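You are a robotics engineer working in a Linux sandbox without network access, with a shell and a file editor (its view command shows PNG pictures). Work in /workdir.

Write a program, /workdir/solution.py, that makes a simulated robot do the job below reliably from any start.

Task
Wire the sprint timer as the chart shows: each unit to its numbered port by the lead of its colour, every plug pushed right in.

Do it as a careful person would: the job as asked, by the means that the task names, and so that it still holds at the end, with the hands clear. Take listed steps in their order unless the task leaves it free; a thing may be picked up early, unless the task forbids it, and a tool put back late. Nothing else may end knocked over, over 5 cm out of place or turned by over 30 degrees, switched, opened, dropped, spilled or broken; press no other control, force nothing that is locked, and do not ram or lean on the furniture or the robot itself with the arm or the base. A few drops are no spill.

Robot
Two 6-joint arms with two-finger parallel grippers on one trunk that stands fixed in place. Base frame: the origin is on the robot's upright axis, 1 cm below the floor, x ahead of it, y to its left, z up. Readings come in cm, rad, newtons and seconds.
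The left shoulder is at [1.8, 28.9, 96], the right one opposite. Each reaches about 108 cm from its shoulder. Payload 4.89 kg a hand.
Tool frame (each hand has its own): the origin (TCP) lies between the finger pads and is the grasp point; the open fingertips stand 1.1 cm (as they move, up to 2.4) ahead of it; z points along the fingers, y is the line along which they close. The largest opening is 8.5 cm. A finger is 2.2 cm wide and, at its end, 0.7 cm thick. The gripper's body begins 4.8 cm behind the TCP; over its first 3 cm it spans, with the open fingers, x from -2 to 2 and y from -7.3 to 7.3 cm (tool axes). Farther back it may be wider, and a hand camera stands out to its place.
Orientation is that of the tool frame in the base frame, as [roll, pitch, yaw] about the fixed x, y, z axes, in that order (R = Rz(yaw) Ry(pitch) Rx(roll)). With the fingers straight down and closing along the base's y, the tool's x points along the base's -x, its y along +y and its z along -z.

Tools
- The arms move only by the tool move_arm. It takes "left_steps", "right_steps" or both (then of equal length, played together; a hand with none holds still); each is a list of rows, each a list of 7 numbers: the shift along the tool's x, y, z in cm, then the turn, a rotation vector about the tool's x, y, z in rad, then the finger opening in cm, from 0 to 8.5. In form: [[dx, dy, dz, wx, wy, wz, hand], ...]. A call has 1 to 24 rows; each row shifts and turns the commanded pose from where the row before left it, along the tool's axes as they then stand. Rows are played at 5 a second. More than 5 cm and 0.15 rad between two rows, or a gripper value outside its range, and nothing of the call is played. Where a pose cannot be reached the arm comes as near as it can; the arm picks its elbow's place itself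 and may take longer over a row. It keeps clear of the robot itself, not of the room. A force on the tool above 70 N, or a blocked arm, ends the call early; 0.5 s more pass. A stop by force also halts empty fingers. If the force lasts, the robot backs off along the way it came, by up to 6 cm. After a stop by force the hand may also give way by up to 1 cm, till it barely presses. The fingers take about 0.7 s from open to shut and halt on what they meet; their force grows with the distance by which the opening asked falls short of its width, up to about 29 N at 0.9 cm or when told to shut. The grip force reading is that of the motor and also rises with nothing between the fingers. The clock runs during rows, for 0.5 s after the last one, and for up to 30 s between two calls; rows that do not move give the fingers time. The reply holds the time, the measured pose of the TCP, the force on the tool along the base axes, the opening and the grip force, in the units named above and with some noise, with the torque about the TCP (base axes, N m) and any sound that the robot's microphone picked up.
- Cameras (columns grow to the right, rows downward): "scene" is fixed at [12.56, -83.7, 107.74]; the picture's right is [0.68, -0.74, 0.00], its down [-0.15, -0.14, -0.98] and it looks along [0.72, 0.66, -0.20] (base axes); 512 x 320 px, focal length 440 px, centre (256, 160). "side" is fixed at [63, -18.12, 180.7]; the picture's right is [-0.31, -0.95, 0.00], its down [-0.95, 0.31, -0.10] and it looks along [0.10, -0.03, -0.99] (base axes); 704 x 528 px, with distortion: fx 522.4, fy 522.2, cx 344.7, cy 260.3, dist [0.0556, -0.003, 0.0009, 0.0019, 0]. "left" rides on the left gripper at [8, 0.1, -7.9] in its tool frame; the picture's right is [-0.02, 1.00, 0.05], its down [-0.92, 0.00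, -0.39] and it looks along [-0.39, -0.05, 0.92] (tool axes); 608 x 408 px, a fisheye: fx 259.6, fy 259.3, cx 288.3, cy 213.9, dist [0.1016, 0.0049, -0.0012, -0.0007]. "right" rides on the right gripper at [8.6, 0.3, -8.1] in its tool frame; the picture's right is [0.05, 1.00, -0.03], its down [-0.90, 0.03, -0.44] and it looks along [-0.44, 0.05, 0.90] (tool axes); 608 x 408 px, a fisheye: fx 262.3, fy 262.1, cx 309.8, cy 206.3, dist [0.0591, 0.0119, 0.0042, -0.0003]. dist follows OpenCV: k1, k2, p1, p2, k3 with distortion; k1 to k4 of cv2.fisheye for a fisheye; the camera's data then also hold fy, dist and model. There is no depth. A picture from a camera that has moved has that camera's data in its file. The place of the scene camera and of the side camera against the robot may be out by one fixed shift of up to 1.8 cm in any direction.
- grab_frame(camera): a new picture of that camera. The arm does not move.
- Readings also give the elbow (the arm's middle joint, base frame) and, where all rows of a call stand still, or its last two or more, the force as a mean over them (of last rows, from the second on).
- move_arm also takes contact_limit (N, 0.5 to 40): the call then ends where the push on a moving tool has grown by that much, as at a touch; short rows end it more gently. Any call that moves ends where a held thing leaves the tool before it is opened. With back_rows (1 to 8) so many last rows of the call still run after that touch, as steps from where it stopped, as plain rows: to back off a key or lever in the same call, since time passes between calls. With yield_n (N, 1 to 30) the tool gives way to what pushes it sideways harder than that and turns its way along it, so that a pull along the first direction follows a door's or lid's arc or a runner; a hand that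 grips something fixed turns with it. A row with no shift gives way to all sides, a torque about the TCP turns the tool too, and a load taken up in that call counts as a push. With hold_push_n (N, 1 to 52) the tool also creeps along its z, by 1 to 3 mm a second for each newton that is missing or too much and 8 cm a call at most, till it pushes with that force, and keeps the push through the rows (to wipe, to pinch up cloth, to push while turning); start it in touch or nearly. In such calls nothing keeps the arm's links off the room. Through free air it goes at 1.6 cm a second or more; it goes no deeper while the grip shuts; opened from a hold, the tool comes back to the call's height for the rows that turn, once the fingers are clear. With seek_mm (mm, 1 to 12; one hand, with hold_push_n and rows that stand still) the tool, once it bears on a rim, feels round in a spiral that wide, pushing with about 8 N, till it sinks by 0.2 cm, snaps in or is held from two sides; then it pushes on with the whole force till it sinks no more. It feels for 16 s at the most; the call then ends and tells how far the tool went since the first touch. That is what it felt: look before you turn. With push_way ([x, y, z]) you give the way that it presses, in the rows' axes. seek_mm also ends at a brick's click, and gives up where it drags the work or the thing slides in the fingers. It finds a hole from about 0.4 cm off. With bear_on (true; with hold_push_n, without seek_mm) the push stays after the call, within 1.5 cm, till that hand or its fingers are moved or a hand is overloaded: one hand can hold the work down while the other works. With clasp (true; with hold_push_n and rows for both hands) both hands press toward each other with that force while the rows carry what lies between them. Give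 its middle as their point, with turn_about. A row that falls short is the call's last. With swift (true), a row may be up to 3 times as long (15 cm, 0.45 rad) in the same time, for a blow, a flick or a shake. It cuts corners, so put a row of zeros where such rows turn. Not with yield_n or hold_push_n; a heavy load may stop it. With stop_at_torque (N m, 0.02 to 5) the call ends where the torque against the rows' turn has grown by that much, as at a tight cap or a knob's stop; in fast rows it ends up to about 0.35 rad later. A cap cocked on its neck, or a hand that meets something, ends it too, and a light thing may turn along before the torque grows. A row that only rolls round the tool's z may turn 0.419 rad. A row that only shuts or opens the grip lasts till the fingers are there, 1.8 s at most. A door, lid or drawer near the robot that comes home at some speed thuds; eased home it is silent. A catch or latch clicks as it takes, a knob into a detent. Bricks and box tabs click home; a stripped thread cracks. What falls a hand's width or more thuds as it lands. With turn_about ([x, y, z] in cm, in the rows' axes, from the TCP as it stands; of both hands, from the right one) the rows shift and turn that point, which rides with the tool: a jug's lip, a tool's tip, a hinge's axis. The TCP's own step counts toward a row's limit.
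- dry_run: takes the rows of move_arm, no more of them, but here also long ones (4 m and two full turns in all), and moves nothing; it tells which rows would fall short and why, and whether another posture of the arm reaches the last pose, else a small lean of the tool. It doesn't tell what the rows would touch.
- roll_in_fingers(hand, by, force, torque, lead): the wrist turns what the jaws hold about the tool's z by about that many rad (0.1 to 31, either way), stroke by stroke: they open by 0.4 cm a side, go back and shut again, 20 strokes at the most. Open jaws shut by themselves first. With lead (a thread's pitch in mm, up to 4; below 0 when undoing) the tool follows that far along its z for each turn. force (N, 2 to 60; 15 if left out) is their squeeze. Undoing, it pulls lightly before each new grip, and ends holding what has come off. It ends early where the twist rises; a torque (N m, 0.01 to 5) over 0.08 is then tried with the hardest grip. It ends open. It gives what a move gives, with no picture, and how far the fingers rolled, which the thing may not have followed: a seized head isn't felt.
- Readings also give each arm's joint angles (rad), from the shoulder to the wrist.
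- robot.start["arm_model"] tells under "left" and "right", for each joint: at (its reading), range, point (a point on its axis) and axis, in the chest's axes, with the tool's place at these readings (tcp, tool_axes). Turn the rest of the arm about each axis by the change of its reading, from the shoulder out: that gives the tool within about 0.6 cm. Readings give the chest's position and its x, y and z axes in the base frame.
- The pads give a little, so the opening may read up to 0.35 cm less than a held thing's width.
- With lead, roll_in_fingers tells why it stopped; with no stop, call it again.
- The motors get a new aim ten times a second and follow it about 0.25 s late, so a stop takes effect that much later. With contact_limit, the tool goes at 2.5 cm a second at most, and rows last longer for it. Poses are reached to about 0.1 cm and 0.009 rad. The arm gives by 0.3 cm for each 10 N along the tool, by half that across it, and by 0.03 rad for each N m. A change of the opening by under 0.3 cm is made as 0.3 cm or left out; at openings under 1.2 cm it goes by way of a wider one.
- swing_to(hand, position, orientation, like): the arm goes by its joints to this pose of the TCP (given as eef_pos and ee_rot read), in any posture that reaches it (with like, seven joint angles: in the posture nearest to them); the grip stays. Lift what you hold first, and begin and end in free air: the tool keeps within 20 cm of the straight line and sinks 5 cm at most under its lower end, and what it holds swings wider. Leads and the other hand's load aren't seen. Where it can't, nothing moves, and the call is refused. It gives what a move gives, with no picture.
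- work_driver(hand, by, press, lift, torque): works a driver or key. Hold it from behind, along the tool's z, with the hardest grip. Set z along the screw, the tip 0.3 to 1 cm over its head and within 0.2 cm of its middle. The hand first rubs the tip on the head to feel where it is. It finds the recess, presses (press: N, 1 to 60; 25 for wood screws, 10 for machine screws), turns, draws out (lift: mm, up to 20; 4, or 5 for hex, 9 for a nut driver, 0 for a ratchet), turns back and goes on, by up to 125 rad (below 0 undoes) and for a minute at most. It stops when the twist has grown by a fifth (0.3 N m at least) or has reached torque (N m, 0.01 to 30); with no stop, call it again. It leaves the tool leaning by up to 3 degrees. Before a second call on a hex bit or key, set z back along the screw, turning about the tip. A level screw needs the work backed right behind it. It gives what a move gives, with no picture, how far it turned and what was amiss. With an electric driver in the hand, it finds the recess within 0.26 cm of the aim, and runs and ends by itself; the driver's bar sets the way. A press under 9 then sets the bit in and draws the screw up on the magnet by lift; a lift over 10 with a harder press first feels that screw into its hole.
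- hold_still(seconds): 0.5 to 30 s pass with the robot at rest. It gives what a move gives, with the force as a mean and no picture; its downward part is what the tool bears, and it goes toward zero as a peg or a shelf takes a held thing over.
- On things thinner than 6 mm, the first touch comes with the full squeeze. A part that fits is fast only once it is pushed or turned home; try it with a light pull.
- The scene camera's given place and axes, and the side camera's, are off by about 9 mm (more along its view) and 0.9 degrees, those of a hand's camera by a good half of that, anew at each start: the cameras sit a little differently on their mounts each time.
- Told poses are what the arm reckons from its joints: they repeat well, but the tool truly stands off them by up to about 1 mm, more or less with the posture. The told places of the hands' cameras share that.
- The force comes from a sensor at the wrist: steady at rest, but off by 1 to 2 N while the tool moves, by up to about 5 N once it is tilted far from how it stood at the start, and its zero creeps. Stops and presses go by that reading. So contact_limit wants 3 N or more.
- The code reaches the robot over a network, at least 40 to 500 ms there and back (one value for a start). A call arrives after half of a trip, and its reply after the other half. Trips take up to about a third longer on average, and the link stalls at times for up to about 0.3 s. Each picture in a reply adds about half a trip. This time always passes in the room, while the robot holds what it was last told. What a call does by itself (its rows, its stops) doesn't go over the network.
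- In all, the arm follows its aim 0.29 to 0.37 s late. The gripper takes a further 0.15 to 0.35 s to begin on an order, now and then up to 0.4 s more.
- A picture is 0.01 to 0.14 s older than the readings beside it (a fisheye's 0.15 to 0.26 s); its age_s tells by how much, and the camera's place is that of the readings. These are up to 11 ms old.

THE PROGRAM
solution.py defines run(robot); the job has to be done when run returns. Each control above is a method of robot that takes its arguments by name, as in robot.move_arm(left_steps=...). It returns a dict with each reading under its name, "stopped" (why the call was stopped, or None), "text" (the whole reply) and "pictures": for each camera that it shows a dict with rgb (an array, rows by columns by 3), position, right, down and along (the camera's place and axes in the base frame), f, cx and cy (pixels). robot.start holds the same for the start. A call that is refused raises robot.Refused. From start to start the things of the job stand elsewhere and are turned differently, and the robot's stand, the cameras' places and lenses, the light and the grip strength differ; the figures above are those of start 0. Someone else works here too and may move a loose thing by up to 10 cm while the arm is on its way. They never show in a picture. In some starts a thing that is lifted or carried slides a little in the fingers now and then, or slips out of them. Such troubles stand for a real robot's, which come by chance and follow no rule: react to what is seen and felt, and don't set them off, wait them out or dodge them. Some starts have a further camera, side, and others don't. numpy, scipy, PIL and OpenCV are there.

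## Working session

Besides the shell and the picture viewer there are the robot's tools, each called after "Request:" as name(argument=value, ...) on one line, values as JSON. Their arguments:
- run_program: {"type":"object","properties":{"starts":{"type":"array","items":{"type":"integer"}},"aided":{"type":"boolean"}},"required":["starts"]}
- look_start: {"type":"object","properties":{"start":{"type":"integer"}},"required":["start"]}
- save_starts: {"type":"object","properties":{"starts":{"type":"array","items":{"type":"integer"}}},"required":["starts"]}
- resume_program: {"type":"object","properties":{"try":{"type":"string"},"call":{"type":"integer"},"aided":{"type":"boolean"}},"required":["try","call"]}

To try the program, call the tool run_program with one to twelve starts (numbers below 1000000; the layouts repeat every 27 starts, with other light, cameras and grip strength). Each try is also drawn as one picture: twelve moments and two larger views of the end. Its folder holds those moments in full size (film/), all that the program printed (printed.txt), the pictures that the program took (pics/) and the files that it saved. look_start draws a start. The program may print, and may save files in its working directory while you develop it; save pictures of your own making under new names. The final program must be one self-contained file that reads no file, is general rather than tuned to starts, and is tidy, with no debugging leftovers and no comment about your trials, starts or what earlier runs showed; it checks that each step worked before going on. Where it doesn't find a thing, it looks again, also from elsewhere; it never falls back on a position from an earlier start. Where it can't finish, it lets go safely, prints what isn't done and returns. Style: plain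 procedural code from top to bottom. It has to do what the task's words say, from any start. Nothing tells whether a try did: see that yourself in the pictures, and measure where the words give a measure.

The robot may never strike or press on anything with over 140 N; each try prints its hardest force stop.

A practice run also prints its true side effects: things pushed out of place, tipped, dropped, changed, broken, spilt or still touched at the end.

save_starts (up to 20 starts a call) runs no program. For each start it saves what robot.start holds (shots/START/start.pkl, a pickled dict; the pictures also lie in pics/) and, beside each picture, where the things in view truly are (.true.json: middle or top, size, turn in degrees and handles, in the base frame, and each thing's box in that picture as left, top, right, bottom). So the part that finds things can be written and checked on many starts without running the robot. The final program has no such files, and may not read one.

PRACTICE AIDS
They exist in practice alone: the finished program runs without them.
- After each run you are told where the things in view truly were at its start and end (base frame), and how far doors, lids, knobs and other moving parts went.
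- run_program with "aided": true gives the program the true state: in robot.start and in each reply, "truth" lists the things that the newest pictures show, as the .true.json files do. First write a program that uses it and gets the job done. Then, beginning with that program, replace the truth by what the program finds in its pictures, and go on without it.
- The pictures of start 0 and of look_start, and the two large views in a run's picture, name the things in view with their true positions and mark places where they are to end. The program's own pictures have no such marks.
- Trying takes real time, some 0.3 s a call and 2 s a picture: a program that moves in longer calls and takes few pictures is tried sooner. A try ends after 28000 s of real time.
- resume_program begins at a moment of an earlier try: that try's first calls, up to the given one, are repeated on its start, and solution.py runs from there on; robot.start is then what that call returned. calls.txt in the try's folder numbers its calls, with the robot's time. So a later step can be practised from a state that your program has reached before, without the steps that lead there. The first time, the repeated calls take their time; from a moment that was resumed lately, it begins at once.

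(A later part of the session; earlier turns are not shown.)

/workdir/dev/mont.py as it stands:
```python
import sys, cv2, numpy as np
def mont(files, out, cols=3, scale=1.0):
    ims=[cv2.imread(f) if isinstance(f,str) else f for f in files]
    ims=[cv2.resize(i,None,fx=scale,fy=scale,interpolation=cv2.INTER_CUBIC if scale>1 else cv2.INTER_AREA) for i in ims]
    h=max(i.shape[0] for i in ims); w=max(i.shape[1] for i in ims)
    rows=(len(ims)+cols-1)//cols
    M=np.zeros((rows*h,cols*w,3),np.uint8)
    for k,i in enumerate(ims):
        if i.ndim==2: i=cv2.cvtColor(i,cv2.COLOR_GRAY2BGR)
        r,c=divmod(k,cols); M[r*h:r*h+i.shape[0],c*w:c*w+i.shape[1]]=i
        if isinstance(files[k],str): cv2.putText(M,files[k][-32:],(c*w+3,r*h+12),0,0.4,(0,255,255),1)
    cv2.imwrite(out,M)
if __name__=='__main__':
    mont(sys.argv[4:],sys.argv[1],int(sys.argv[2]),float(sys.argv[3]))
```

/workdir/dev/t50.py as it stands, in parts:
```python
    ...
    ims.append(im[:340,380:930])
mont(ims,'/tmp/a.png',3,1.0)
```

```bash
cd /workdir && cat src/70_wire.py
```

```text
# ---------------------------------------------------------------- plugging in

def holds_barrel(job, hand):
    return 1.2 < reading(job, hand, "grip_width") < 1.6


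def bring_to_socket(job, plan, held):
    """Carry the held plug over its socket, then before it. Gives the views from there, or None if it snags or drops."""
    hand, views = plan["hand"], []
    pose = socket_pose(job, plan["index"], held, 5.5)
    for way in (way_over(job, hand, raised(pose, CARRY_HEIGHT + 2), CARRY_HEIGHT, lateness=2), [pose]):
        if not (drag(job, plan, way) and holds_barrel(job, hand)):
            return None
        views.append(look(job, hand))
    return views


def see_held(job, plan, views, held):
    """How the plug truly sits in the fingers; None if it can't be seen or plugged in so."""
    hand, colour = plan["hand"], plan["thing"]["colour"]
    for middle, spans, least in (((0.0, 0.3, 0.0), (1.2, 1.0, 0.4), 0.72), ((0.0, 0.0, 0.0), (1.2, 0.0, 0.0), 0.35)):
        slip, support = fit_barrel(job, views, [view["tool"] @ held for view in views], colour, middle, spans)
        if support > least:
            pose = socket_pose(job, plan["index"], held @ slip, 1.2)
            return None if collides(job, pose, 2 * BARREL_RADIUS) or solve_arm(job, hand, pose) is None else held @ slip
    return None


def tip_off(job, plan):
    """Point the held plug's pin down and draw it back, so that a cord slides off it."""
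    hand = plan["hand"]
    pose = job["aim"][hand]
    tipped = frame(Rotation.from_rotvec(50 * DEG * Y).as_matrix() @ pose[:3, :3], pose[:3, 3])
    drag(job, plan, [within_reach(job, hand, shifted(tipped, shift)) for shift in (Z - 4 * X, 5 * Z - 10 * X)])


def enter(job, hand, home):
    """Put the pin into the socket's mouth, feeling round if it meets the rim. False if it was drawn back."""
    move(job, hand, shifted(home, -3.7 * X), step=0.5)
    settle(job, hand, shifted(home, -3.7 * X))
    if not move(job, hand, shifted(home, -2.2 * X), step=0.12, contact_limit=6):
        touch = measured(job, hand)
        move(job, hand, *[job["aim"][hand]] * 3, hold_push_n=20, seek_mm=7, push_way=touch[0, :3].tolist())
        if holds_barrel(job, hand) and measured(job, hand)[0, 3] < min(touch[0, 3] + 0.6, home[0, 3] - 2.0):
            move(job, hand, shifted(job["aim"][hand], -2 * X), step=0.5)
            return False
    return True


def push_home(job, hand, depth):
    """Push the tool on to a depth, and past it while the arm gives, till the plug snaps in."""
    start, snaps, push = job["aim"][hand], job["snaps"], 0.0
    for beyond in np.arange(-0.3, 2.5, 0.3):
        if not move(job, hand, shifted(start, max(0.0, depth + beyond - start[0, 3]) * X), step=0.25, pressing=True):
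            return
        push = max(0.0, -force(job, hand)[0])
        if job["snaps"] > snaps or push > PUSH_LIMIT or measured(job, hand)[0, 3] > depth + 0.35:
            break
    move(job, hand, shifted(job["aim"][hand], -ARM_GIVE * push * X), pressing=True)


def socket_gap(job, hand, index):
    """How far the plug in a socket stands short of home, as the camera sees it; None if there is none."""
    park(job, OTHER[hand])
    job["opening"][hand] = WIDE_OPEN
    socket, best, gap = job["sockets"][index], 0.35, 0.0 if index in job["home"] else None
    for back, tilt in ((3.0, 20), (1.0, 10)):
        go_near(job, hand, socket * Y + [-back, 0.0, CARRY_HEIGHT + 1], 0, tilt)
        view = look(job, hand)
        slip, support = fit_barrel(job, [view], [plug_frame(socket - BARREL_END * X, 0.0)], job["plugged"][index],
                                   (-1.2, 0.0, 0.0), (1.6, 0.05, 0.01))
        if support > best:
            best, gap = support, -slip[0, 3]
        if support > 0.62:
            break
        if ring_pixel(view, socket, 0.3) is not None:
            return None
    return gap


def seating_grip(job, index, offset):
    """The hand that grips the plug in a socket at a place along it, and its pose with the plug at home."""
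    socket = job["sockets"][index]
    drop = (socket[2] - BARREL_RADIUS) * Z
    grips = [(hand, shifted(grasp_pose(socket + (offset - BARREL_END) * X - drop, 0.0, tilt * DEG, 0.0, 0.0), drop))
             for tilt in GRIP_TILTS[:3] for hand in hands_for(job, socket)]
    return next((each for each in grips if solve_arm(job, each[0], shifted(each[1], 1.5 * X)) is not None), grips[0])


def seat(job, index):
    """Look at the plug in a socket; if it isn't home, grip it anew and push it in."""
    gap = socket_gap(job, seating_grip(job, index, 0.0)[0], index)
    for offset in SEATING_GRIPS:
        if gap is None or gap < DOUBTFUL_GAP and index in job["home"]:
            break
        (hand, home), snaps = seating_grip(job, index, offset), job["snaps"]
        if take(job, hand, shifted(home, -max(gap, 0.0) * X), GRIP_OPENING) > 0.2:
            push_home(job, hand, home[0, 3] + 0.3)
        let_go(job, hand)
        job["home"] = job["home"] | {index} if job["snaps"] > snaps else job["home"] - {index}
        gap = socket_gap(job, hand, index)
    job["home"] = job["home"] | {index} if gap is not None and gap < OPEN_GAP else job["home"] - {index}
    if gap is None:
        del job["plugged"][index]


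def plug_in(job, plan, held):
    """Carry the held plug to its socket, push it in and let go. False if it didn't get in."""
    hand, index = plan["hand"], plan["index"]
    for last in (False, False, True):
        views = bring_to_socket(job, plan, held)
        seen = see_held(job, plan, views, held) if views else None
        if seen is None:
            return False
        if not last and cord_on_pin(job, views, seen):
            tip_off(job, plan)
            continue
        home, snaps = socket_pose(job, index, seen, 0.0), job["snaps"]
        if enter(job, hand, home):
            if job["snaps"] == snaps and holds_barrel(job, hand):
                push_home(job, hand, home[0, 3])
            let_go(job, hand)
            job["plugged"][index] = plan["thing"]["colour"]
            if job["snaps"] > snaps:
                job["home"].add(index)
            else:
                seat(job, index)
            return True
    return False


def wire_one(job, table, plan):
    """Look at a plug from close by, then plug it in or lay it where it can be gripped better."""
    hand, plug, early = plan["hand"], plan["thing"], plan.get("early", False)
    near = close_look(job, hand, plug)
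    seen = [each for each in (near["plugs"] if near else []) if each["colour"] == plug["colour"]
            and each["score"] > 0.65 and np.linalg.norm(each["place"] - plug["place"]) < 3.5]
    seen.sort(key=lambda each: np.linalg.norm(each["place"] - plug["place"]) - 5 * each["score"])
    plan = plan_grip(job, near, seen[0], [hand], plan["index"]) if seen else None
    if plan is None:
        job["grips"] += [(plug["colour"], plug["place"], offset) for offset in BARREL_GRIPS * (1 if seen else 2)]
        return
    job["grips"].append((plug["colour"], plug["place"], plan["offset"]))
    if take(job, hand, plan["pose"], plan["opening"]) < 0.2:
        let_go(job, hand, plan["opening"])
        return
    held = held_plug(measured(job, hand), plan["thing"]["place"])
    draw_out(job, plan)
    if not early and plan["firm"] and holds_barrel(job, hand) and plug_in(job, plan, held):
        return
    if reading(job, hand, "grip_width") > 0.2:
        lay_down(job, table, dict(plan, early=early), held)
    else:
        let_go(job, hand)


# ---------------------------------------------------------------- the order of the work

def free_plugs(job, table, colour):
    count = 2 - list(job["plugged"].values()).count(colour)
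    return [plug for plug in table["plugs"] if plug["colour"] == colour][:count]


def hangs_over(job, table, colour):
    """Whether a loose lead has a plug on the table's edge or hanging off it, so that it can't wait."""
    safe = [plug["score"] > 0.7 and min(plug["place"][0], pin_end(plug)[0]) > TABLE_EDGE + 2
            for plug in free_plugs(job, table, colour)]
    return may_fall(job, table, colour) and sum(safe) < 2


def finished_loop(sockets):
    """Points along which a lead will about lie on the table once it joins these two sockets."""
    ends = sockets * Y - 4 * X
    tip = ends.mean(0) - X * np.sqrt(max(1.0, CORD_LENGTH ** 2 - np.ptp(ends[:, 1]) ** 2)) / 2
    return np.concatenate([np.linspace(end, tip, 20) for end in ends])


def next_lead(job, table, wiring, colours):
    """The lead to begin with so that the least is buried under finished leads or dragged along."""
    cords = {colour: lead_points(table, colour) for colour in colours}
    loops = {colour: finished_loop(job["sockets"][wiring[colour]]) for colour in colours}
    plugs = {colour: [plug["place"] for plug in free_plugs(job, table, colour)] for colour in colours}
    harm = {}
    for first, later in itertools.permutations(colours, 2):
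        buried = sum(np.exp(-cdist([place], loops[first]).min() ** 2 / 25) * np.interp(place[0], (-12, -3), (1, 4))
                     for place in plugs[later])
        crowded = sum((cdist([place], cords[later]) < 2).any() for place in plugs[first])
        at_edge = np.interp(cords[later][:, 0].min(initial=0.0) - TABLE_EDGE, (2, 6), (4, 0))
        harm[first, later] = buried + crowded + at_edge
        if (cdist(cords[first], cords[later]) < 0.8).any():
            harm[first, later] += np.linalg.norm(cords[first].mean(0) - loops[first].mean(0)) / 4 + 2 * at_edge
        if (cdist(loops[first], cords[later]) < 2).any():
            harm[first, later] += np.linalg.norm(cords[later].mean(0) - loops[later].mean(0)) / 12
    return min(itertools.permutations(colours),
               key=lambda order: sum(harm[pair] for pair in itertools.combinations(order, 2)))[0]


def shuts_in(job, index, plug):
    """Whether a plug in this socket would stand over a lying plug."""
    x, y, _ = plug["place"] + flat(plug["heading"]) - job["sockets"][index]
    return x > -7.5 and abs(y) < 4.5


def clear_way(job, table, wiring, plan):
    """The plan to move away another lead's plug that this plan would shut in; else the plan itself."""
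    for other in [name for name in wiring if name != plan["thing"]["colour"] and job["setbacks"][name] < 3]:
        for plug in sorted(free_plugs(job, table, other), key=lambda plug: -plug["place"][0]):
            if plan["firm"] and plug["score"] > 0.8 and shuts_in(job, plan["index"], plug):
                early = plan_grip(job, table, plug, hands_for(job, plug["place"]), wiring[other][1])
                if early:
                    return dict(early, early=True)
    return plan


def choose_plug(job, table, colour, pair):
    """The plan for the plug of this lead that goes next, and into which socket; None if none can be gripped."""
    free = sorted(index for index in pair if index not in job["plugged"])
    plugs = free_plugs(job, table, colour)
    plugs.sort(key=lambda plug, left=sum(flat(each["heading"] + np.pi / 2) for each in plugs): plug["place"] @ left)
    plans = []
    for (side, plug), (end, index) in itertools.product(enumerate(plugs), enumerate(free)):
        hands = hands_for(job, (plug["place"] + job["sockets"][index]) / 2)
        plan = plan_grip(job, table, plug, hands, index) if len(earlier_grips(job, plug)) < 4 else None
        if plan and plan["cost"] < 30 + 4 * job["setbacks"][colour]:
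            far_out = np.mean([each["place"][0] for each in plugs]) < 0.4 * TABLE_EDGE
            shut_in = any(shuts_in(job, index, each) for each in plugs if each is not plug)
            plan["cost"] += 3 * (side != end) + 5 * ((index == pair[0]) != far_out)
            plan["cost"] += 6 * shut_in + 8 * bool(plan["draw"])
            plan["cost"] -= 30 * min(plug["score"], 0.85) + 8 * max(0.0, plug["place"][0] + 7.5)
            plans.append(plan)
    return min(plans, key=lambda plan: plan["cost"], default=None)


def wire_leads(job, wiring):
    """Work on one lead after the other; a stubborn one is put off, and given up in the end."""
    colour = None
    while True:
        rounds = {name: job["setbacks"][name] // PATIENCE
                  for name, pair in wiring.items() if not set(pair) <= set(job["plugged"])}
        if not rounds or min(rounds.values()) >= ROUNDS:
            return
        due = [name for name in rounds if rounds[name] == min(rounds.values())]
        table = overview(job, 0)
        due = [name for name in due if hangs_over(job, table, name)] or due
        if colour not in due:
            colour = next_lead(job, table, wiring, due)
        for variant in (1, 2):
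            if not free_plugs(job, table, colour):
                table = overview(job, variant)
        count = len(job["plugged"])
        plan = choose_plug(job, table, colour, wiring[colour])
        if plan:
            plan = clear_way(job, table, wiring, plan)
            wire_one(job, table, plan)
            job["setbacks"][plan["thing"]["colour"]] += len(job["plugged"]) == count
        else:
            stuck = [plug for plug in free_plugs(job, table, colour) if plug["score"] > 0.7]
            job["setbacks"][colour] += 1 if pull_cord(job, table, colour, stuck[0] if stuck else None) else 3


def wire_timer(job):
    """Do the job. Gives what is left undone."""
    middle = find_table(job)
    if middle is None:
        return ["everything, as the leads were not found"]
    for attempt in range(len(SEARCH_PLACES)):
        job["sockets"], views = survey(job, middle, attempt)
        wiring = None if job["sockets"] is None else read_chart(job, views, job["sockets"])
        if wiring:
            break
    else:
        return ["everything, as the sockets were not found or the chart could not be read"]
    for _ in range(ROUNDS):
        wire_leads(job, wiring)
        plugged = sorted(job["plugged"])
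        for index in plugged:
            seat(job, index)
        if job["home"] == set(plugged):
            break
    return [f"the {colour} lead at its {end}" for colour, pair in wiring.items()
            for end, index in zip(("unit", "port"), pair) if index not in job["home"]]


def run(robot):
    job = begin(robot)
    try:
        undone = wire_timer(job)
    except robot.Refused as refusal:
        undone = [f"{2 * LEADS - len(job['home'])} plugs, as the robot refused a call: {refusal}"]
    print("Not done: " + "; ".join(undone) if undone else "All plugs are home.")
    for hand in HANDS:
        if job["opening"][hand] < GRIP_OPENING:
            set_down(job, hand, FINGERTIP + 1)
        park(job, hand)
```

```bash
cd /workdir && python - <<'E'
import cv2,glob,os,numpy as np
ims=[]
for s in (562,563,564,565,566,540,542,546,544,547,550,558):
    f=sorted(glob.glob(f'runs/033_start{s}/film/*.png'))[-1]
    im=cv2.imread(f); print(s,im.shape,os.path.basename(f))
    im=cv2.resize(im,(640,400),interpolation=cv2.INTER_CUBIC); cv2.putText(im,str(s),(5,390),0,1,(0,255,255),2); ims.append(im)
cv2.imwrite('/tmp/a.png',np.vstack([np.hstack(ims[i:i+3]) for i in range(0,12,3)]))
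E
cat dev/t18.py | head -40; ls runs | tail -60 | tr '\n' ' '
```

```text
562 (400, 640, 3) 11_1723s.png
563 (400, 640, 3) 11_1752s.png
564 (400, 640, 3) 11_1753s.png
565 (400, 640, 3) 11_1800s.png
566 (400, 640, 3) 11_1897s.png
540 (400, 640, 3) 11_2042s.png
542 (400, 640, 3) 11_2311s.png
546 (400, 640, 3) 11_2500s.png
544 (400, 640, 3) 11_4022s.png
547 (400, 640, 3) 11_1867s.png
550 (400, 640, 3) 11_1553s.png
558 (400, 640, 3) 11_2605s.png
from t8 import *
def picview(run,name,job,opening=8.5):
    p=f'/workdir/runs/{run}/pics/{name}'; pic=json.load(open(p+'.json')); pic['rgb']=bgr(cv2.imread(p+'.png')); hand=name.split('_')[1]
    v=make_view(pic,hand); v['pose']=job['to_bench'][hand]@v['told']@job['mount'][hand]
    ref=job['ref'][hand]; v['tool']=v['pose']@np.linalg.solve(ref['pose'],ref['tool']); v['opening']=opening; v['clear']=clear_part(v,v['tool'],opening); v['id']=name
    return v
def refjob(run,vid):
    job,_=jobof(run,vid); job['ref']={h:loadv(f'/workdir/runs/{run}/v{vid+i:03d}.pkl') for i,h in enumerate(HANDS)}; return job
if __name__=='__main__':
    job=refjob('017_start103',32)
    for name,index,c in (('1168_left',11,'green'),('1186_left',11,'green'),('1203_left',11,'green'),('210_right',7,'green'),('229_right',7,'green'),('246_right',7,'green'),('249_right',7,'green'),('508_right',1,'blue'),('522_right',1,'blue')):
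        v=picview('016_start103',name,job); home=plug_frame(job["sockets"][index]-BARREL_END*X,0.0)
        slip,s=fit_barrel(job,[v],[home],c,(-1.2,0,0),(1.6,0.05,0.01)); print(name,round(-slip[0,3],2),round(s,2))
    names=sorted((os.path.basename(f)[:-4] for f in glob.glob('../runs/016_start103/pics/*t.png')),key=lambda n:int(n.split('_')[0]))
    for n in names[20:]:
        v=picview('016_start103',n,job); p=v['tool'][:3,3]; a=hand_angles(v['tool'])/DEG
        if not (abs(p[2]-25)<0.3 and abs(a).max()<1.5 or abs(p[2]-15.5)<0.3): print(n,p.round(1).tolist(),end='; ')
016_start101 016_start102 016_start103 016_start104 016_start105 016_start106 016_start107 016_start113 016_start114 016_start115 016_start125 017_start103 017_start114 019_start103 020_start103 021_start103 022_start103 023_start103 024_start103 025_start103 026_start103 027_start103 028_start114 029_start216 029_start217 029_start218 029_start220 029_start224 029_start226 029_start227 029_start228 029_start229 029_start230 029_start231 029_start234 031_start218 032_start216 032_start219 032_start221 032_start222 032_start223 032_start225 032_start232 032_start233 032_start234 032_start235 032_start236 032_start237 033_start540 033_start542 033_start544 033_start546 033_start547 033_start550 033_start558 033_start562 033_start563 033_start564 033_start565 033_start566 
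```

View /tmp/a.png

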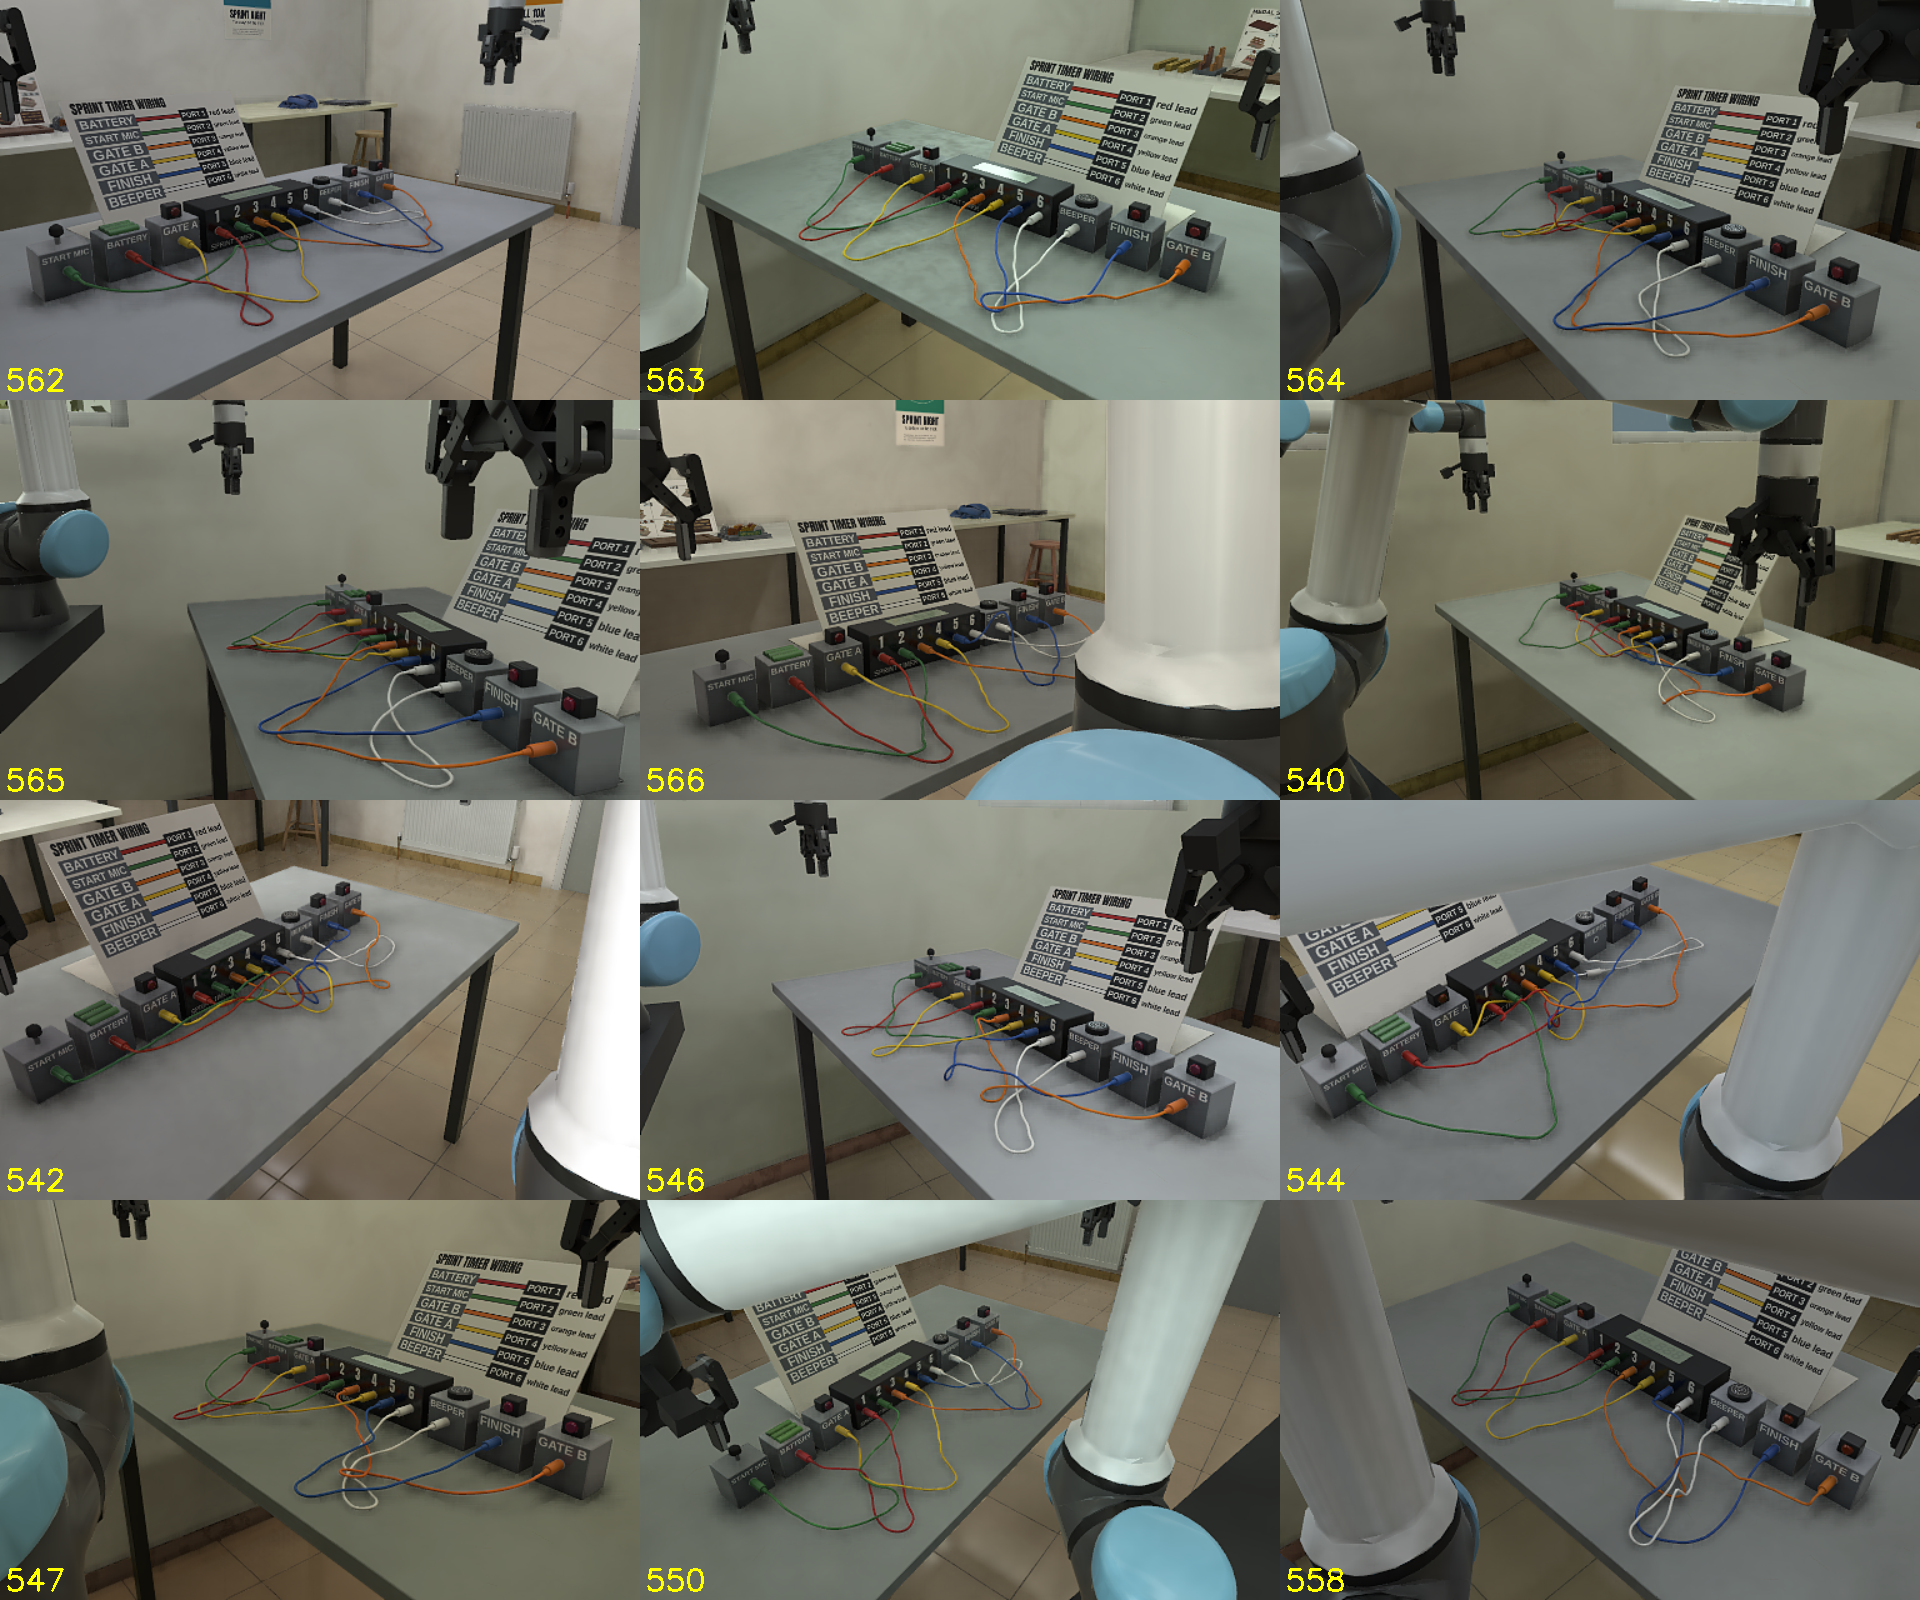

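```bash
cd /workdir && head -c 900 runs/033_start544/calls.txt; echo; wc runs/033_start544/calls.txt; cat build.sh; ls dev; cat dev/t8.py | head -30; cat dev/mkres.py; cat src/30_survey.py
```

```text
1 2.8 s move_arm
2 5.2 s move_arm
3 6.4 s hold_still
4 6.5 s grab_frame
5 7.8 s hold_still
6 7.9 s grab_frame
7 12.8 s move_arm
8 14.8 s move_arm
9 16.0 s hold_still
10 16.1 s grab_frame
11 18.5 s move_arm
12 19.7 s hold_still
13 19.8 s grab_frame
14 23.0 s move_arm
15 24.1 s hold_still
16 24.3 s grab_frame
17 28.5 s move_arm
18 29.7 s hold_still
19 29.8 s grab_frame
20 32.6 s move_arm
21 33.8 s hold_still
22 33.9 s grab_frame
23 35.6 s move_arm
24 36.7 s hold_still
25 36.9 s grab_frame
26 40.5 s move_arm
27 43.2 s move_arm
28 44.4 s hold_still
29 44.5 s grab_frame
30 47.0 s move_arm
31 48.1 s hold_still
32 48.2 s grab_frame
33 51.3 s move_arm
34 52.5 s hold_still
35 52.6 s grab_frame
36 56.8 s move_arm
37 58.0 s hold_still
38 58.1 s grab_frame
39 61.0 s move_arm
40 62.1 s hold_still
41 62.3 s grab_frame
42 64.0 s move_arm
43 65.1 s hold_still
44 65.3 s grab_frame
45 68.3 s move_arm
46 6
 1488  5952 33635 runs/033_start544/calls.txt
cd /workdir; cat src/*.py dev/debug.py $1 > solution.py; python -c "import ast;ast.parse(open('solution.py').read())"
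cam.py
debug.py
e1.py
e10.py
e11.py
e2.py
e3.py
e4.py
e5.py
e6.py
e7.py
e8.py
e9.py
ed.py
fixcal.py
ih.py
lg.py
lib0.py
mkres.py
mont.py
off.py
ov.py
ovp.py
seg.py
stats_.py
sv.py
t1.py
t10.py
t11.py
t12.py
t13.py
t14.py
t15.py
t16.py
t17.py
t18.py
t19.py
t2.py
t20.py
t21.py
t3.py
t4.py
t40.py
t41.py
t42.py
t43.py
t44.py
t45.py
t46.py
t47.py
t48.py
t49.py
t5.py
t50.py
t6.py
t7.py
t8.py
t9.py
t_ba.py
t_grip.py
t_rough.py
tmp_ed.py
# offline check of the planning on saved overviews
from off import *
import time
class R: pass
def jobof(run,vid):
    d='/workdir/runs/'+run; l,r=loadv(f'{d}/v{vid:03d}.pkl'),loadv(f'{d}/v{vid+1:03d}.pkl'); s=int(run.split('start')[1])
    rb=R(); rb.start=pickle.load(open(f'../shots/{s if os.path.exists(f"../shots/{s}") else s%27}/start.pkl','rb')); job=begin(rb)
    job.update({k:v for k,v in l['job'].items() if not (k=='setbacks' and isinstance(v,list))})
    return job,scan(job,[l,r],np.array([0.0,62.0,BARREL_RADIUS]),1240,400)
W={'red':[10,8],'green':[11,7],'orange':[0,6],'yellow':[9,5],'blue':[1,4],'white':[2,3]}
def pl(p): return f"{p['colour']}({p['place'][0]:.0f},{p['place'][1]:.0f},{p['heading']/DEG:.0f})s{p.get('score',0):.2f}"
def pt(plan): return plan and f"{pl(plan['thing'])}>{plan['index']} {plan['hand'][0]} {plan['firm']} c{plan['cost']:.0f} o{plan['offset']} {plan['angles']} d{plan['draw']:.0f}"
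if __name__=='__main__':
  for run,vid in (('009_start2',17),('009_start9',17),('009_start16',17),('009_start23',17),('009_start2',37),('009_start2',94)):
    t=time.time(); job,table=jobof(run,vid); print(run,vid,' '.join(pl(p) for p in table['plugs']))
    cs=[c for c in W if not set(W[c])<=set(job['plugged'])]; order=[]; rest=list(cs)
    while rest: c=next_lead(job,table,W,rest); order.append(c); rest.remove(c)
    for c in order:
        plan=choose_plug(job,table,c,W[c]); print('  ',c,pt(plan),len(cord_spots(table,c)),round(time.time()-t,1))
        if plan and not plan['firm']: p=free_place(job,table,plan,held_plug(plan['pose'],plan['thing']['place'])); print('     lay',p[:3,3],hand_angles(p)/DEG)
        if not plan: a=job['sockets'][W[c][1]]; print('     cord',pt(best_cord_grip(job,table,c,None,lambda place: place[0]-0.5*np.linalg.norm(place-a))))
# mkres.py run view 'python statements' : debug build that picks up a saved job state
import sys,pickle,base64,subprocess
run,vid,body=sys.argv[1],int(sys.argv[2]),sys.argv[3]
job=pickle.load(open(f'/workdir/runs/{run}/v{vid:03d}.pkl','rb'))['job']
st=pickle.load(open(f'/workdir/shots/{run.split("start")[1]}/start.pkl','rb'))
blob=base64.b64encode(pickle.dumps((job,{k:st[k] for k in ('arm_model','chest position')}))).decode()
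subprocess.run('sh build.sh',shell=True,cwd='/workdir')
open('/workdir/solution.py','a').write(f'''
def run(robot):
    saved, extra = pickle.loads(__import__("base64").b64decode("{blob}"))
    for k, v in extra.items(): robot.start.setdefault(k, v)
    job = begin(robot); job.update(saved); wiring = job["wiring"]
    rest(job)
    job["aim"] = {{hand: measured(job, hand) for hand in HANDS}}
    job["opening"] = {{hand: WIDE_OPEN for hand in HANDS}}
'''+''.join('    '+l+'\n' for l in body.split('\n')))


# ---------------------------------------------------------------- finding the bench

def coloured_pixels(view):
    rgb = cv2.GaussianBlur(view["rgb"], (0, 0), 0.7)
    ratio = np.log((rgb + 12.0) / (cv2.medianBlur(rgb, 31) + 12.0))
    red = ratio[..., 0] - ratio[..., 1:].mean(2)
    green = 0.866 * (ratio[..., 1] - ratio[..., 2])
    rows, columns = np.nonzero((np.hypot(red, green) > 0.4) & (np.ptp(rgb, axis=2) > 20))
    return np.stack([columns, rows], 1), np.degrees(np.arctan2(green, red))[rows, columns]


def find_leads(views):
    """The rough middle of the leads: where two views of their colours fall together."""
    seen = [coloured_pixels(view) for view in views]
    lowest = min(view["pose"][2, 3] for view in views)
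    bins = (np.arange(20.0, 121), np.arange(-90.0, 91), [-180, -60, 12, 35, 80, 180])
    best, middle = 0.15, None
    for height in np.arange(lowest - 65, lowest - 20, 0.5):
        maps = []
        for view, (pixels, hues) in zip(views, seen):
            counts = np.histogramdd(np.c_[on_plane(view, pixels, height * Z, Z)[:, :2], hues], bins)[0]
            maps.append(ndimage.gaussian_filter((counts > 0).astype(float), (0.8, 0.8, 0)))
        both = (maps[0] * maps[1]).sum(2)
        score = both.sum() / np.sqrt((maps[0] ** 2).sum() * (maps[1] ** 2).sum() + 1.0)
        if score > best and both.max() > 0.05:
            spans = [np.percentile(edges[cells], [5, 95]) for edges, cells in zip(bins, np.nonzero(both > 0.05))]
            best, middle = score, np.r_[np.mean(spans, 1), height]
    return middle


def ring_scores(picture, cell):
    """How much each place of a rectified picture looks like a socket's ring."""
    half = int(round(1.15 / cell))
    radius = np.hypot(*np.mgrid[-half:half + 1, -half:half + 1]) * cell
    ring = np.clip((radius - RING_RADII[0]) / 0.2 + 0.5, 0, 1) * np.clip((RING_RADII[1] - radius) / 0.2 + 0.5, 0, 1)
    score = cv2.matchTemplate(picture, ring.astype(np.float32), cv2.TM_CCOEFF_NORMED)
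    inside = cv2.erode(picture, np.ones((2 * half - 1,) * 2, np.uint8)) > 0
    return np.pad(score, half) * inside


def rings_on_plane(view, centre, along, length, height, cell, least):
    """The rings in an upright rectangle, each as a point in it and a score."""
    corner = centre - along * length / 2 + Z * height / 2
    points = grid(corner, along * cell, -Z * cell, int(length / cell) + 1, int(height / cell) + 1)
    found = peaks(ring_scores(sample(view, "grey", points), cell), least, int(1.5 / cell))
    return [(corner + (along * column - Z * row) * cell, score) for column, row, score in found]


def find_row(views):
    """A point of the row of sockets and the heading into them, from two views; None if it isn't seen."""
    spots = []
    for view in views:
        found = []
        for heading, distance in itertools.product(np.array([-20, 0, 20]) * DEG, (6, 12, 19, 27)):
            found += rings_on_plane(view, flat(heading) * distance + SOCKET_HEIGHT * Z,
                                    flat(heading - np.pi / 2), 120, 24, 0.15, 0.55)
        pixels = np.zeros((0, 2))
        for point, _ in sorted(found, key=lambda ring: -ring[1]):
            pixel = project(view, point)
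            if not (np.linalg.norm(pixels - pixel, axis=1) < 6).any():
                pixels = np.vstack([pixels, pixel])
        if len(pixels) < 5:
            return None
        spots.append(pixels[:20])
    best, row = 3.5, None
    for heading, distance in itertools.product(np.arange(-40, 40.1) * DEG, np.arange(0, 35, 0.5)):
        ahead = flat(heading)
        one, other = (on_plane(view, pixels, ahead * distance, ahead) for view, pixels in zip(views, spots))
        level = np.exp(-(one[:, None, 2] - one[:, 2]) ** 2)
        for rise in np.outer(np.arange(-3, 3.1, 0.75), Z):
            weights = level * np.exp(-cdist(one + rise, other).min(1) ** 2 / 2)
            weights = weights[weights.sum(1).argmax()]
            if weights.sum() > best:
                best, row = weights.sum(), (weights @ one / weights.sum() + rise / 2, heading)
    return row


def go_near(job, hand, position, heading, tilt):
    """Travel to a pose for looking, drawn back or pushed out till the arm reaches it."""
    for extra in (0, -4, 4, -8, 8, -12, -16):
        pose = hand_pose(position + extra * X, heading * DEG, (tilt - 1.7 * max(extra, 0)) * DEG)
        if (extra <= 0 or position[2] > 20) and solve_arm(job, hand, pose) is not None:
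            return travel(job, hand, pose)
    return False


def park(job, hand):
    """Take a hand out of the other's way and out of the leads' reach."""
    if abs(job["aim"][hand][1, 3]) < PARKING[1] - 1 or job["aim"][hand][2, 3] < PARKING[2] - 1:
        job["opening"][hand] = WIDE_OPEN
        if go_near(job, hand, PARKING * [1, SIDE[hand], 1], 0, 0):
            job["near_cords"].discard(hand)


def find_table(job):
    """The rough middle of the leads on the table, in the base frame; None if they aren't seen."""
    middle = find_leads([make_view(job["robot"].start["pictures"][hand], hand) for hand in HANDS])
    for tilt in (15, 30):
        if middle is None:
            for hand in HANDS:
                move(job, hand, hand_pose(job["aim"][hand][:3, 3] + 4 * Z, 0, tilt * DEG))
            middle = find_leads([look(job, hand) for hand in HANDS])
    if middle is not None:
        middle[1] = np.mean([middle[1]] + [job["aim"][hand][1, 3] for hand in HANDS])
    return middle


def find_bench(job, ahead, aside, height):
    """Move the frame to the foot of the row of sockets; gives their places along it, or None."""
    for hand in sorted(HANDS, key=lambda hand: job["aim"][hand][2, 3]):
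        go_near(job, hand, np.array([ahead, aside * SIDE[hand], height]), 0, 40)
    views = [look(job, hand) for hand in HANDS]
    row = find_row(views)
    if row is None:
        return None
    point, along, places = row[0], flat(row[1] + np.pi / 2), []
    rings = [ring for view in views for ring in rings_on_plane(view, point, along, 130, 5, 0.1, 0.68)]
    for ring, _ in sorted(rings, key=lambda ring: -ring[1]):
        if all(abs((ring - point) @ along - place) > 3 for place in places):
            places.append((ring - point) @ along)
    if len(places) < 2 * LEADS:
        return None
    places = np.sort(places[:2 * LEADS])
    origin = frame(Rotation.from_rotvec(row[1] * Z).as_matrix(), point + along * np.median(places) - SOCKET_HEIGHT * Z)
    for hand in HANDS:
        change_frame(job, hand, origin)
    return places - np.median(places)


def ring_pixel(view, point, reach):
    """Where the picture shows the ring that is expected at a point, if it shows it well."""
    sight = point - view["pose"][:3, 3]
    if unit(sight)[0] < 0.55 or np.linalg.norm(sight) > 42:
        return None
    found = rings_on_plane(view, point, -Y, 2.4 + 2 * reach, 2.4 + 2 * reach, 0.05, 0.72)
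    return project(view, found[0][0]) if found else None


def calibrate(job, views, places):
    """Fit the cameras' mounts, the bench frame and the sockets to the rings seen. None if they don't fit."""

    def unpack(values):
        mounts, origins = {}, {}
        for hand, part in zip(HANDS, values[:12].reshape(2, 6)):
            mounts[hand] = frame(Rotation.from_rotvec(part[3:] * DEG).as_matrix(), part[:3])
            origins[hand] = frame(Rotation.from_rotvec(values[17] * DEG * Z).as_matrix(),
                                  values[15] * X + values[16] * Z + 0.02 * SIDE[hand] * values[12:15])
        for view in views:
            hand = view["hand"]
            view["pose"] = np.linalg.solve(origins[hand], job["to_bench"][hand] @ view["told"] @ mounts[hand])
        return mounts, origins, np.outer(values[18:], Y) + SOCKET_HEIGHT * Z

    def misses(values):
        sockets = unpack(values)[2]
        return np.concatenate([(project(view, sockets[indices]) - pixels).ravel()
                               for view, indices, pixels in seen] + [0.5 * values[:15], 0.1 * (values[18:] - places)])

    values = np.r_[np.zeros(18), places]
    spacing = np.sort(np.abs(places - places[:, None]))[:, 1]
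    for reaches in (0.38 * spacing, 0.38 * spacing, np.full(len(places), 0.5)):
        sockets, seen = unpack(values)[2], []
        for view in views:
            pixels = [ring_pixel(view, socket, reach) for socket, reach in zip(sockets, reaches)]
            indices = [index for index, pixel in enumerate(pixels) if pixel is not None]
            if indices:
                seen.append((view, indices, np.array([pixels[index] for index in indices])))
        fit = least_squares(misses, values, loss="soft_l1", f_scale=0.7)
        values = fit.x
    fewest = min(sum(view["hand"] == hand for view, _, _ in seen) for hand in HANDS)
    found = {index for _, indices, _ in seen for index in indices}
    if fewest < 4 or len(found) < len(places) or np.diff(values[18:]).min() < 2 or np.abs(fit.fun).mean() > 0.6:
        return None
    job["mount"], origins, sockets = unpack(values)
    for hand in HANDS:
        change_frame(job, hand, origins[hand])
    for view in views:
        view["tool"] = np.linalg.solve(origins[view["hand"]], view["tool"])
        view["clear"] = clear_part(view, view["tool"], view["opening"])
    return sockets


def survey(job, middle, attempt):
    """Find the row and look at it from several sides with each hand. Gives the sockets, or None, and the views."""
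    for hand in HANDS:
        change_frame(job, hand, job["to_bench"][hand] @ frame(np.eye(3), middle))
    places, views = find_bench(job, *SEARCH_PLACES[attempt]), []
    if places is None:
        return None, views
    for hand in HANDS:
        park(job, OTHER[hand])
        for x, y, z, heading, tilt in SURVEY_POSES:
            go_near(job, hand, np.array([x, (y + attempt % 4) * SIDE[hand], z]), heading * SIDE[hand], tilt)
            views.append(look(job, hand))
    return calibrate(job, views, places), views
```

Request:
save_starts(starts=[544,542,546,558])

```text
shots/544: start.pkl, pics/000_scene.true.json, pics/000_right.true.json, pics/000_left.true.json, pics/000_side.true.json
shots/542: start.pkl, pics/000_scene.true.json, pics/000_right.true.json, pics/000_left.true.json, pics/000_side.true.json
shots/546: start.pkl, pics/000_scene.true.json, pics/000_right.true.json, pics/000_left.true.json, pics/000_side.true.json
shots/558: start.pkl, pics/000_scene.true.json, pics/000_right.true.json, pics/000_left.true.json, pics/000_side.true.json
```

```bash
cd /workdir/dev && cat off.py; cat debug.py; cat ed.py
```

```text
import glob,pickle,os,json,sys
sys.path.insert(0,'/workdir/dev')
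from mont import mont
for f in sorted(glob.glob(os.environ.get('SRC','/workdir/src')+'/*.py')): exec(compile(open(f).read(),f,'exec'))
np.set_printoptions(precision=3, suppress=True, linewidth=200)
def loadv(f):
    v=pickle.load(open(f,'rb')); v['rgb']=cv2.imdecode(v.pop('png'),1); v['grey']=v['rgb'].mean(2,dtype=np.float32); v['clear']=clear_part(v,v['tool'],v['opening']); return v
def loadviews(d): return [loadv(f) for f in sorted(glob.glob(d+'/v*.pkl'))]
def bgr(x): return np.ascontiguousarray(x[:,:,::-1])

def load008(s):
    d=f'/workdir/runs/008_start{s}'; vs=loadviews(d); cal=pickle.load(open(d+'/cal.pkl','rb'))
    for v in vs:
        v['clear']=clear_part(v,v['tool'],v['opening'])
        if v['id'] in cal['poses']: v['pose']=cal['poses'][v['id']]
    return vs,[v for v in vs if v['id'] in cal['poses']],cal['sockets']

import pickle, builtins, sys, time
DBG = {"n": 0}
LOG = open("log.txt", "w", buffering=1)
def log(*a): builtins.print(*a, file=LOG)
np.set_printoptions(precision=3, suppress=True, linewidth=200)
def spy(after=None, before=None):
    def put(name):
        f = globals()[name]
        def g(*a, **k):
            if before: before(*a, **k)
            r = f(*a, **k)
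            if after: after(r, *a, **k)
            return r
        globals()[name] = g
    return put
_look = look
def look(job, hand):
    rb = job["robot"]
    class Spy:
        def __getattr__(self, k): return getattr(rb, k)
        def grab_frame(self, **kw):
            r = rb.grab_frame(**kw); DBG["truth"] = r.get("truth"); return r
    job["robot"] = Spy()
    try: v = _look(job, hand)
    finally: job["robot"] = rb
    v["to_bench"] = job["to_bench"][hand].copy(); v["truth"] = DBG["truth"]
    v["by"] = sys._getframe(1).f_code.co_name
    DBG["n"] += 1; v["id"] = DBG["n"]; v["clock"] = job["reply"]["clock"]
    d = {k: x for k, x in v.items() if k in ("f","fy","cx","cy","dist","hand","told","pose","tool","opening","id","clock","to_bench","truth","by")}
    d["job"] = {k: x for k, x in job.items() if k not in ("robot", "reply")}
    d["png"] = cv2.imencode(".png", v["rgb"])[1]
    pickle.dump(d, open(f"v{DBG['n']:03d}.pkl", "wb"))
    log("   look", v["id"], hand, v["by"], v["clock"])
    return v
def brief(job, hand):
    r = job["reply"]; m = measured(job, hand)
    ex = [l for l in r['text'].split('\n') if not l.startswith(('left_', 'right_', 'chest', 'clock', 'stopped')) and 'allow a turn' not in l]
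    return f"t={r['clock']} p={np.round(m[:3,3],2).tolist()} a={np.round(hand_angles(m)/DEG,1).tolist()} F={np.round(force(job,hand),1).tolist()} w={r[hand+'_grip_width']} g={r[hand+'_grip_force']} {(r['stopped'] or '')[25:130]} {ex or ''}"
spy(lambda ok, job, hand, *goals, **kw: log("   mv", hand[0], "ok" if ok else "NO", sys._getframe(2).f_code.co_name, kw.get("contact_limit", ""), f"miss={miss(job,hand,goals[-1]):.2f}", brief(job, hand)))("move")
def pl(p): return f"{p['colour']}({p['place'][0]:.0f},{p['place'][1]:.0f},{p['heading']/DEG:.0f})s{p.get('score',0):.2f}"
def plan_text(plan): return plan and f"{pl(plan['thing'])}>{plan['index']} {plan['hand'][0]} {'FIRM' if plan['firm'] else 'shift'} c{plan['cost']:.0f} o{plan['offset']} {plan['angles']} d{plan['draw']:.0f}".replace(", ", ",")
def after_plan(plan, job, table, thing, hands, index=None):
    if len(hands) == 1 and index is not None: log("PLAN", plan_text(plan) or pl(thing) + " none")
spy(after_plan)("plan_grip")
spy(lambda plan, job, table, colour, pair: log("CHOICE", plan_text(plan) or colour + " none", "|", " ".join(pl(p) for p in table["plugs"])))("choose_plug")
spy(lambda plan, *a: plan.get("early") and log("CHOICE", plan_text(plan), "|\nEARLY"))("clear_way")
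spy(lambda plan, *a: log("CORD", plan_text(plan)))("best_cord_grip")
spy(lambda pose, *a: log("LAY", f"({pose[0,3]:.0f},{pose[1,3]:.0f},{hand_angles(pose)[0]/DEG:.0f})"))("free_place")
spy(lambda w, *a: log("TAKE", f"w{w:.2f}"))("take")
spy(lambda r, job, views, *a: log("FIT" if len(views) > 1 else "GAP", f"{r[0][0,3]:.2f},{r[0][2,3]:.2f},{np.arcsin(r[0][2,0])/DEG:.0f},s{r[1]:.2f}"))("fit_barrel")
spy(before=lambda job, plan, held: job.update(held=(plan["thing"]["colour"], held, plan["index"])))("bring_to_socket")
spy(lambda r, *a: r and log("ONPIN"))("cord_on_pin")
spy(before=lambda job, hand, index: job.update(checked=index))("socket_gap")
spy(lambda w, job, *a: (job.update(wiring=w), log("WIRING", w)))("read_chart")
spy(lambda r, job: log("END", r, job["setbacks"], job["reply"]["clock"], f"cpu {time.process_time():.0f}"))("wire_timer")
def sub(p,*pairs):
    p='/workdir/'+p; s=open(p).read()
    for a,b in pairs:
        if isinstance(a,tuple):
            i=s.index(a[0]); j=s.index(a[1],i) if a[1] else len(s); s=s[:i]+b+s[j:]
        else:
            assert s.count(a)==1,(p,a,s.count(a)); s=s.replace(a,b)
    open(p,'w').write(s)
```

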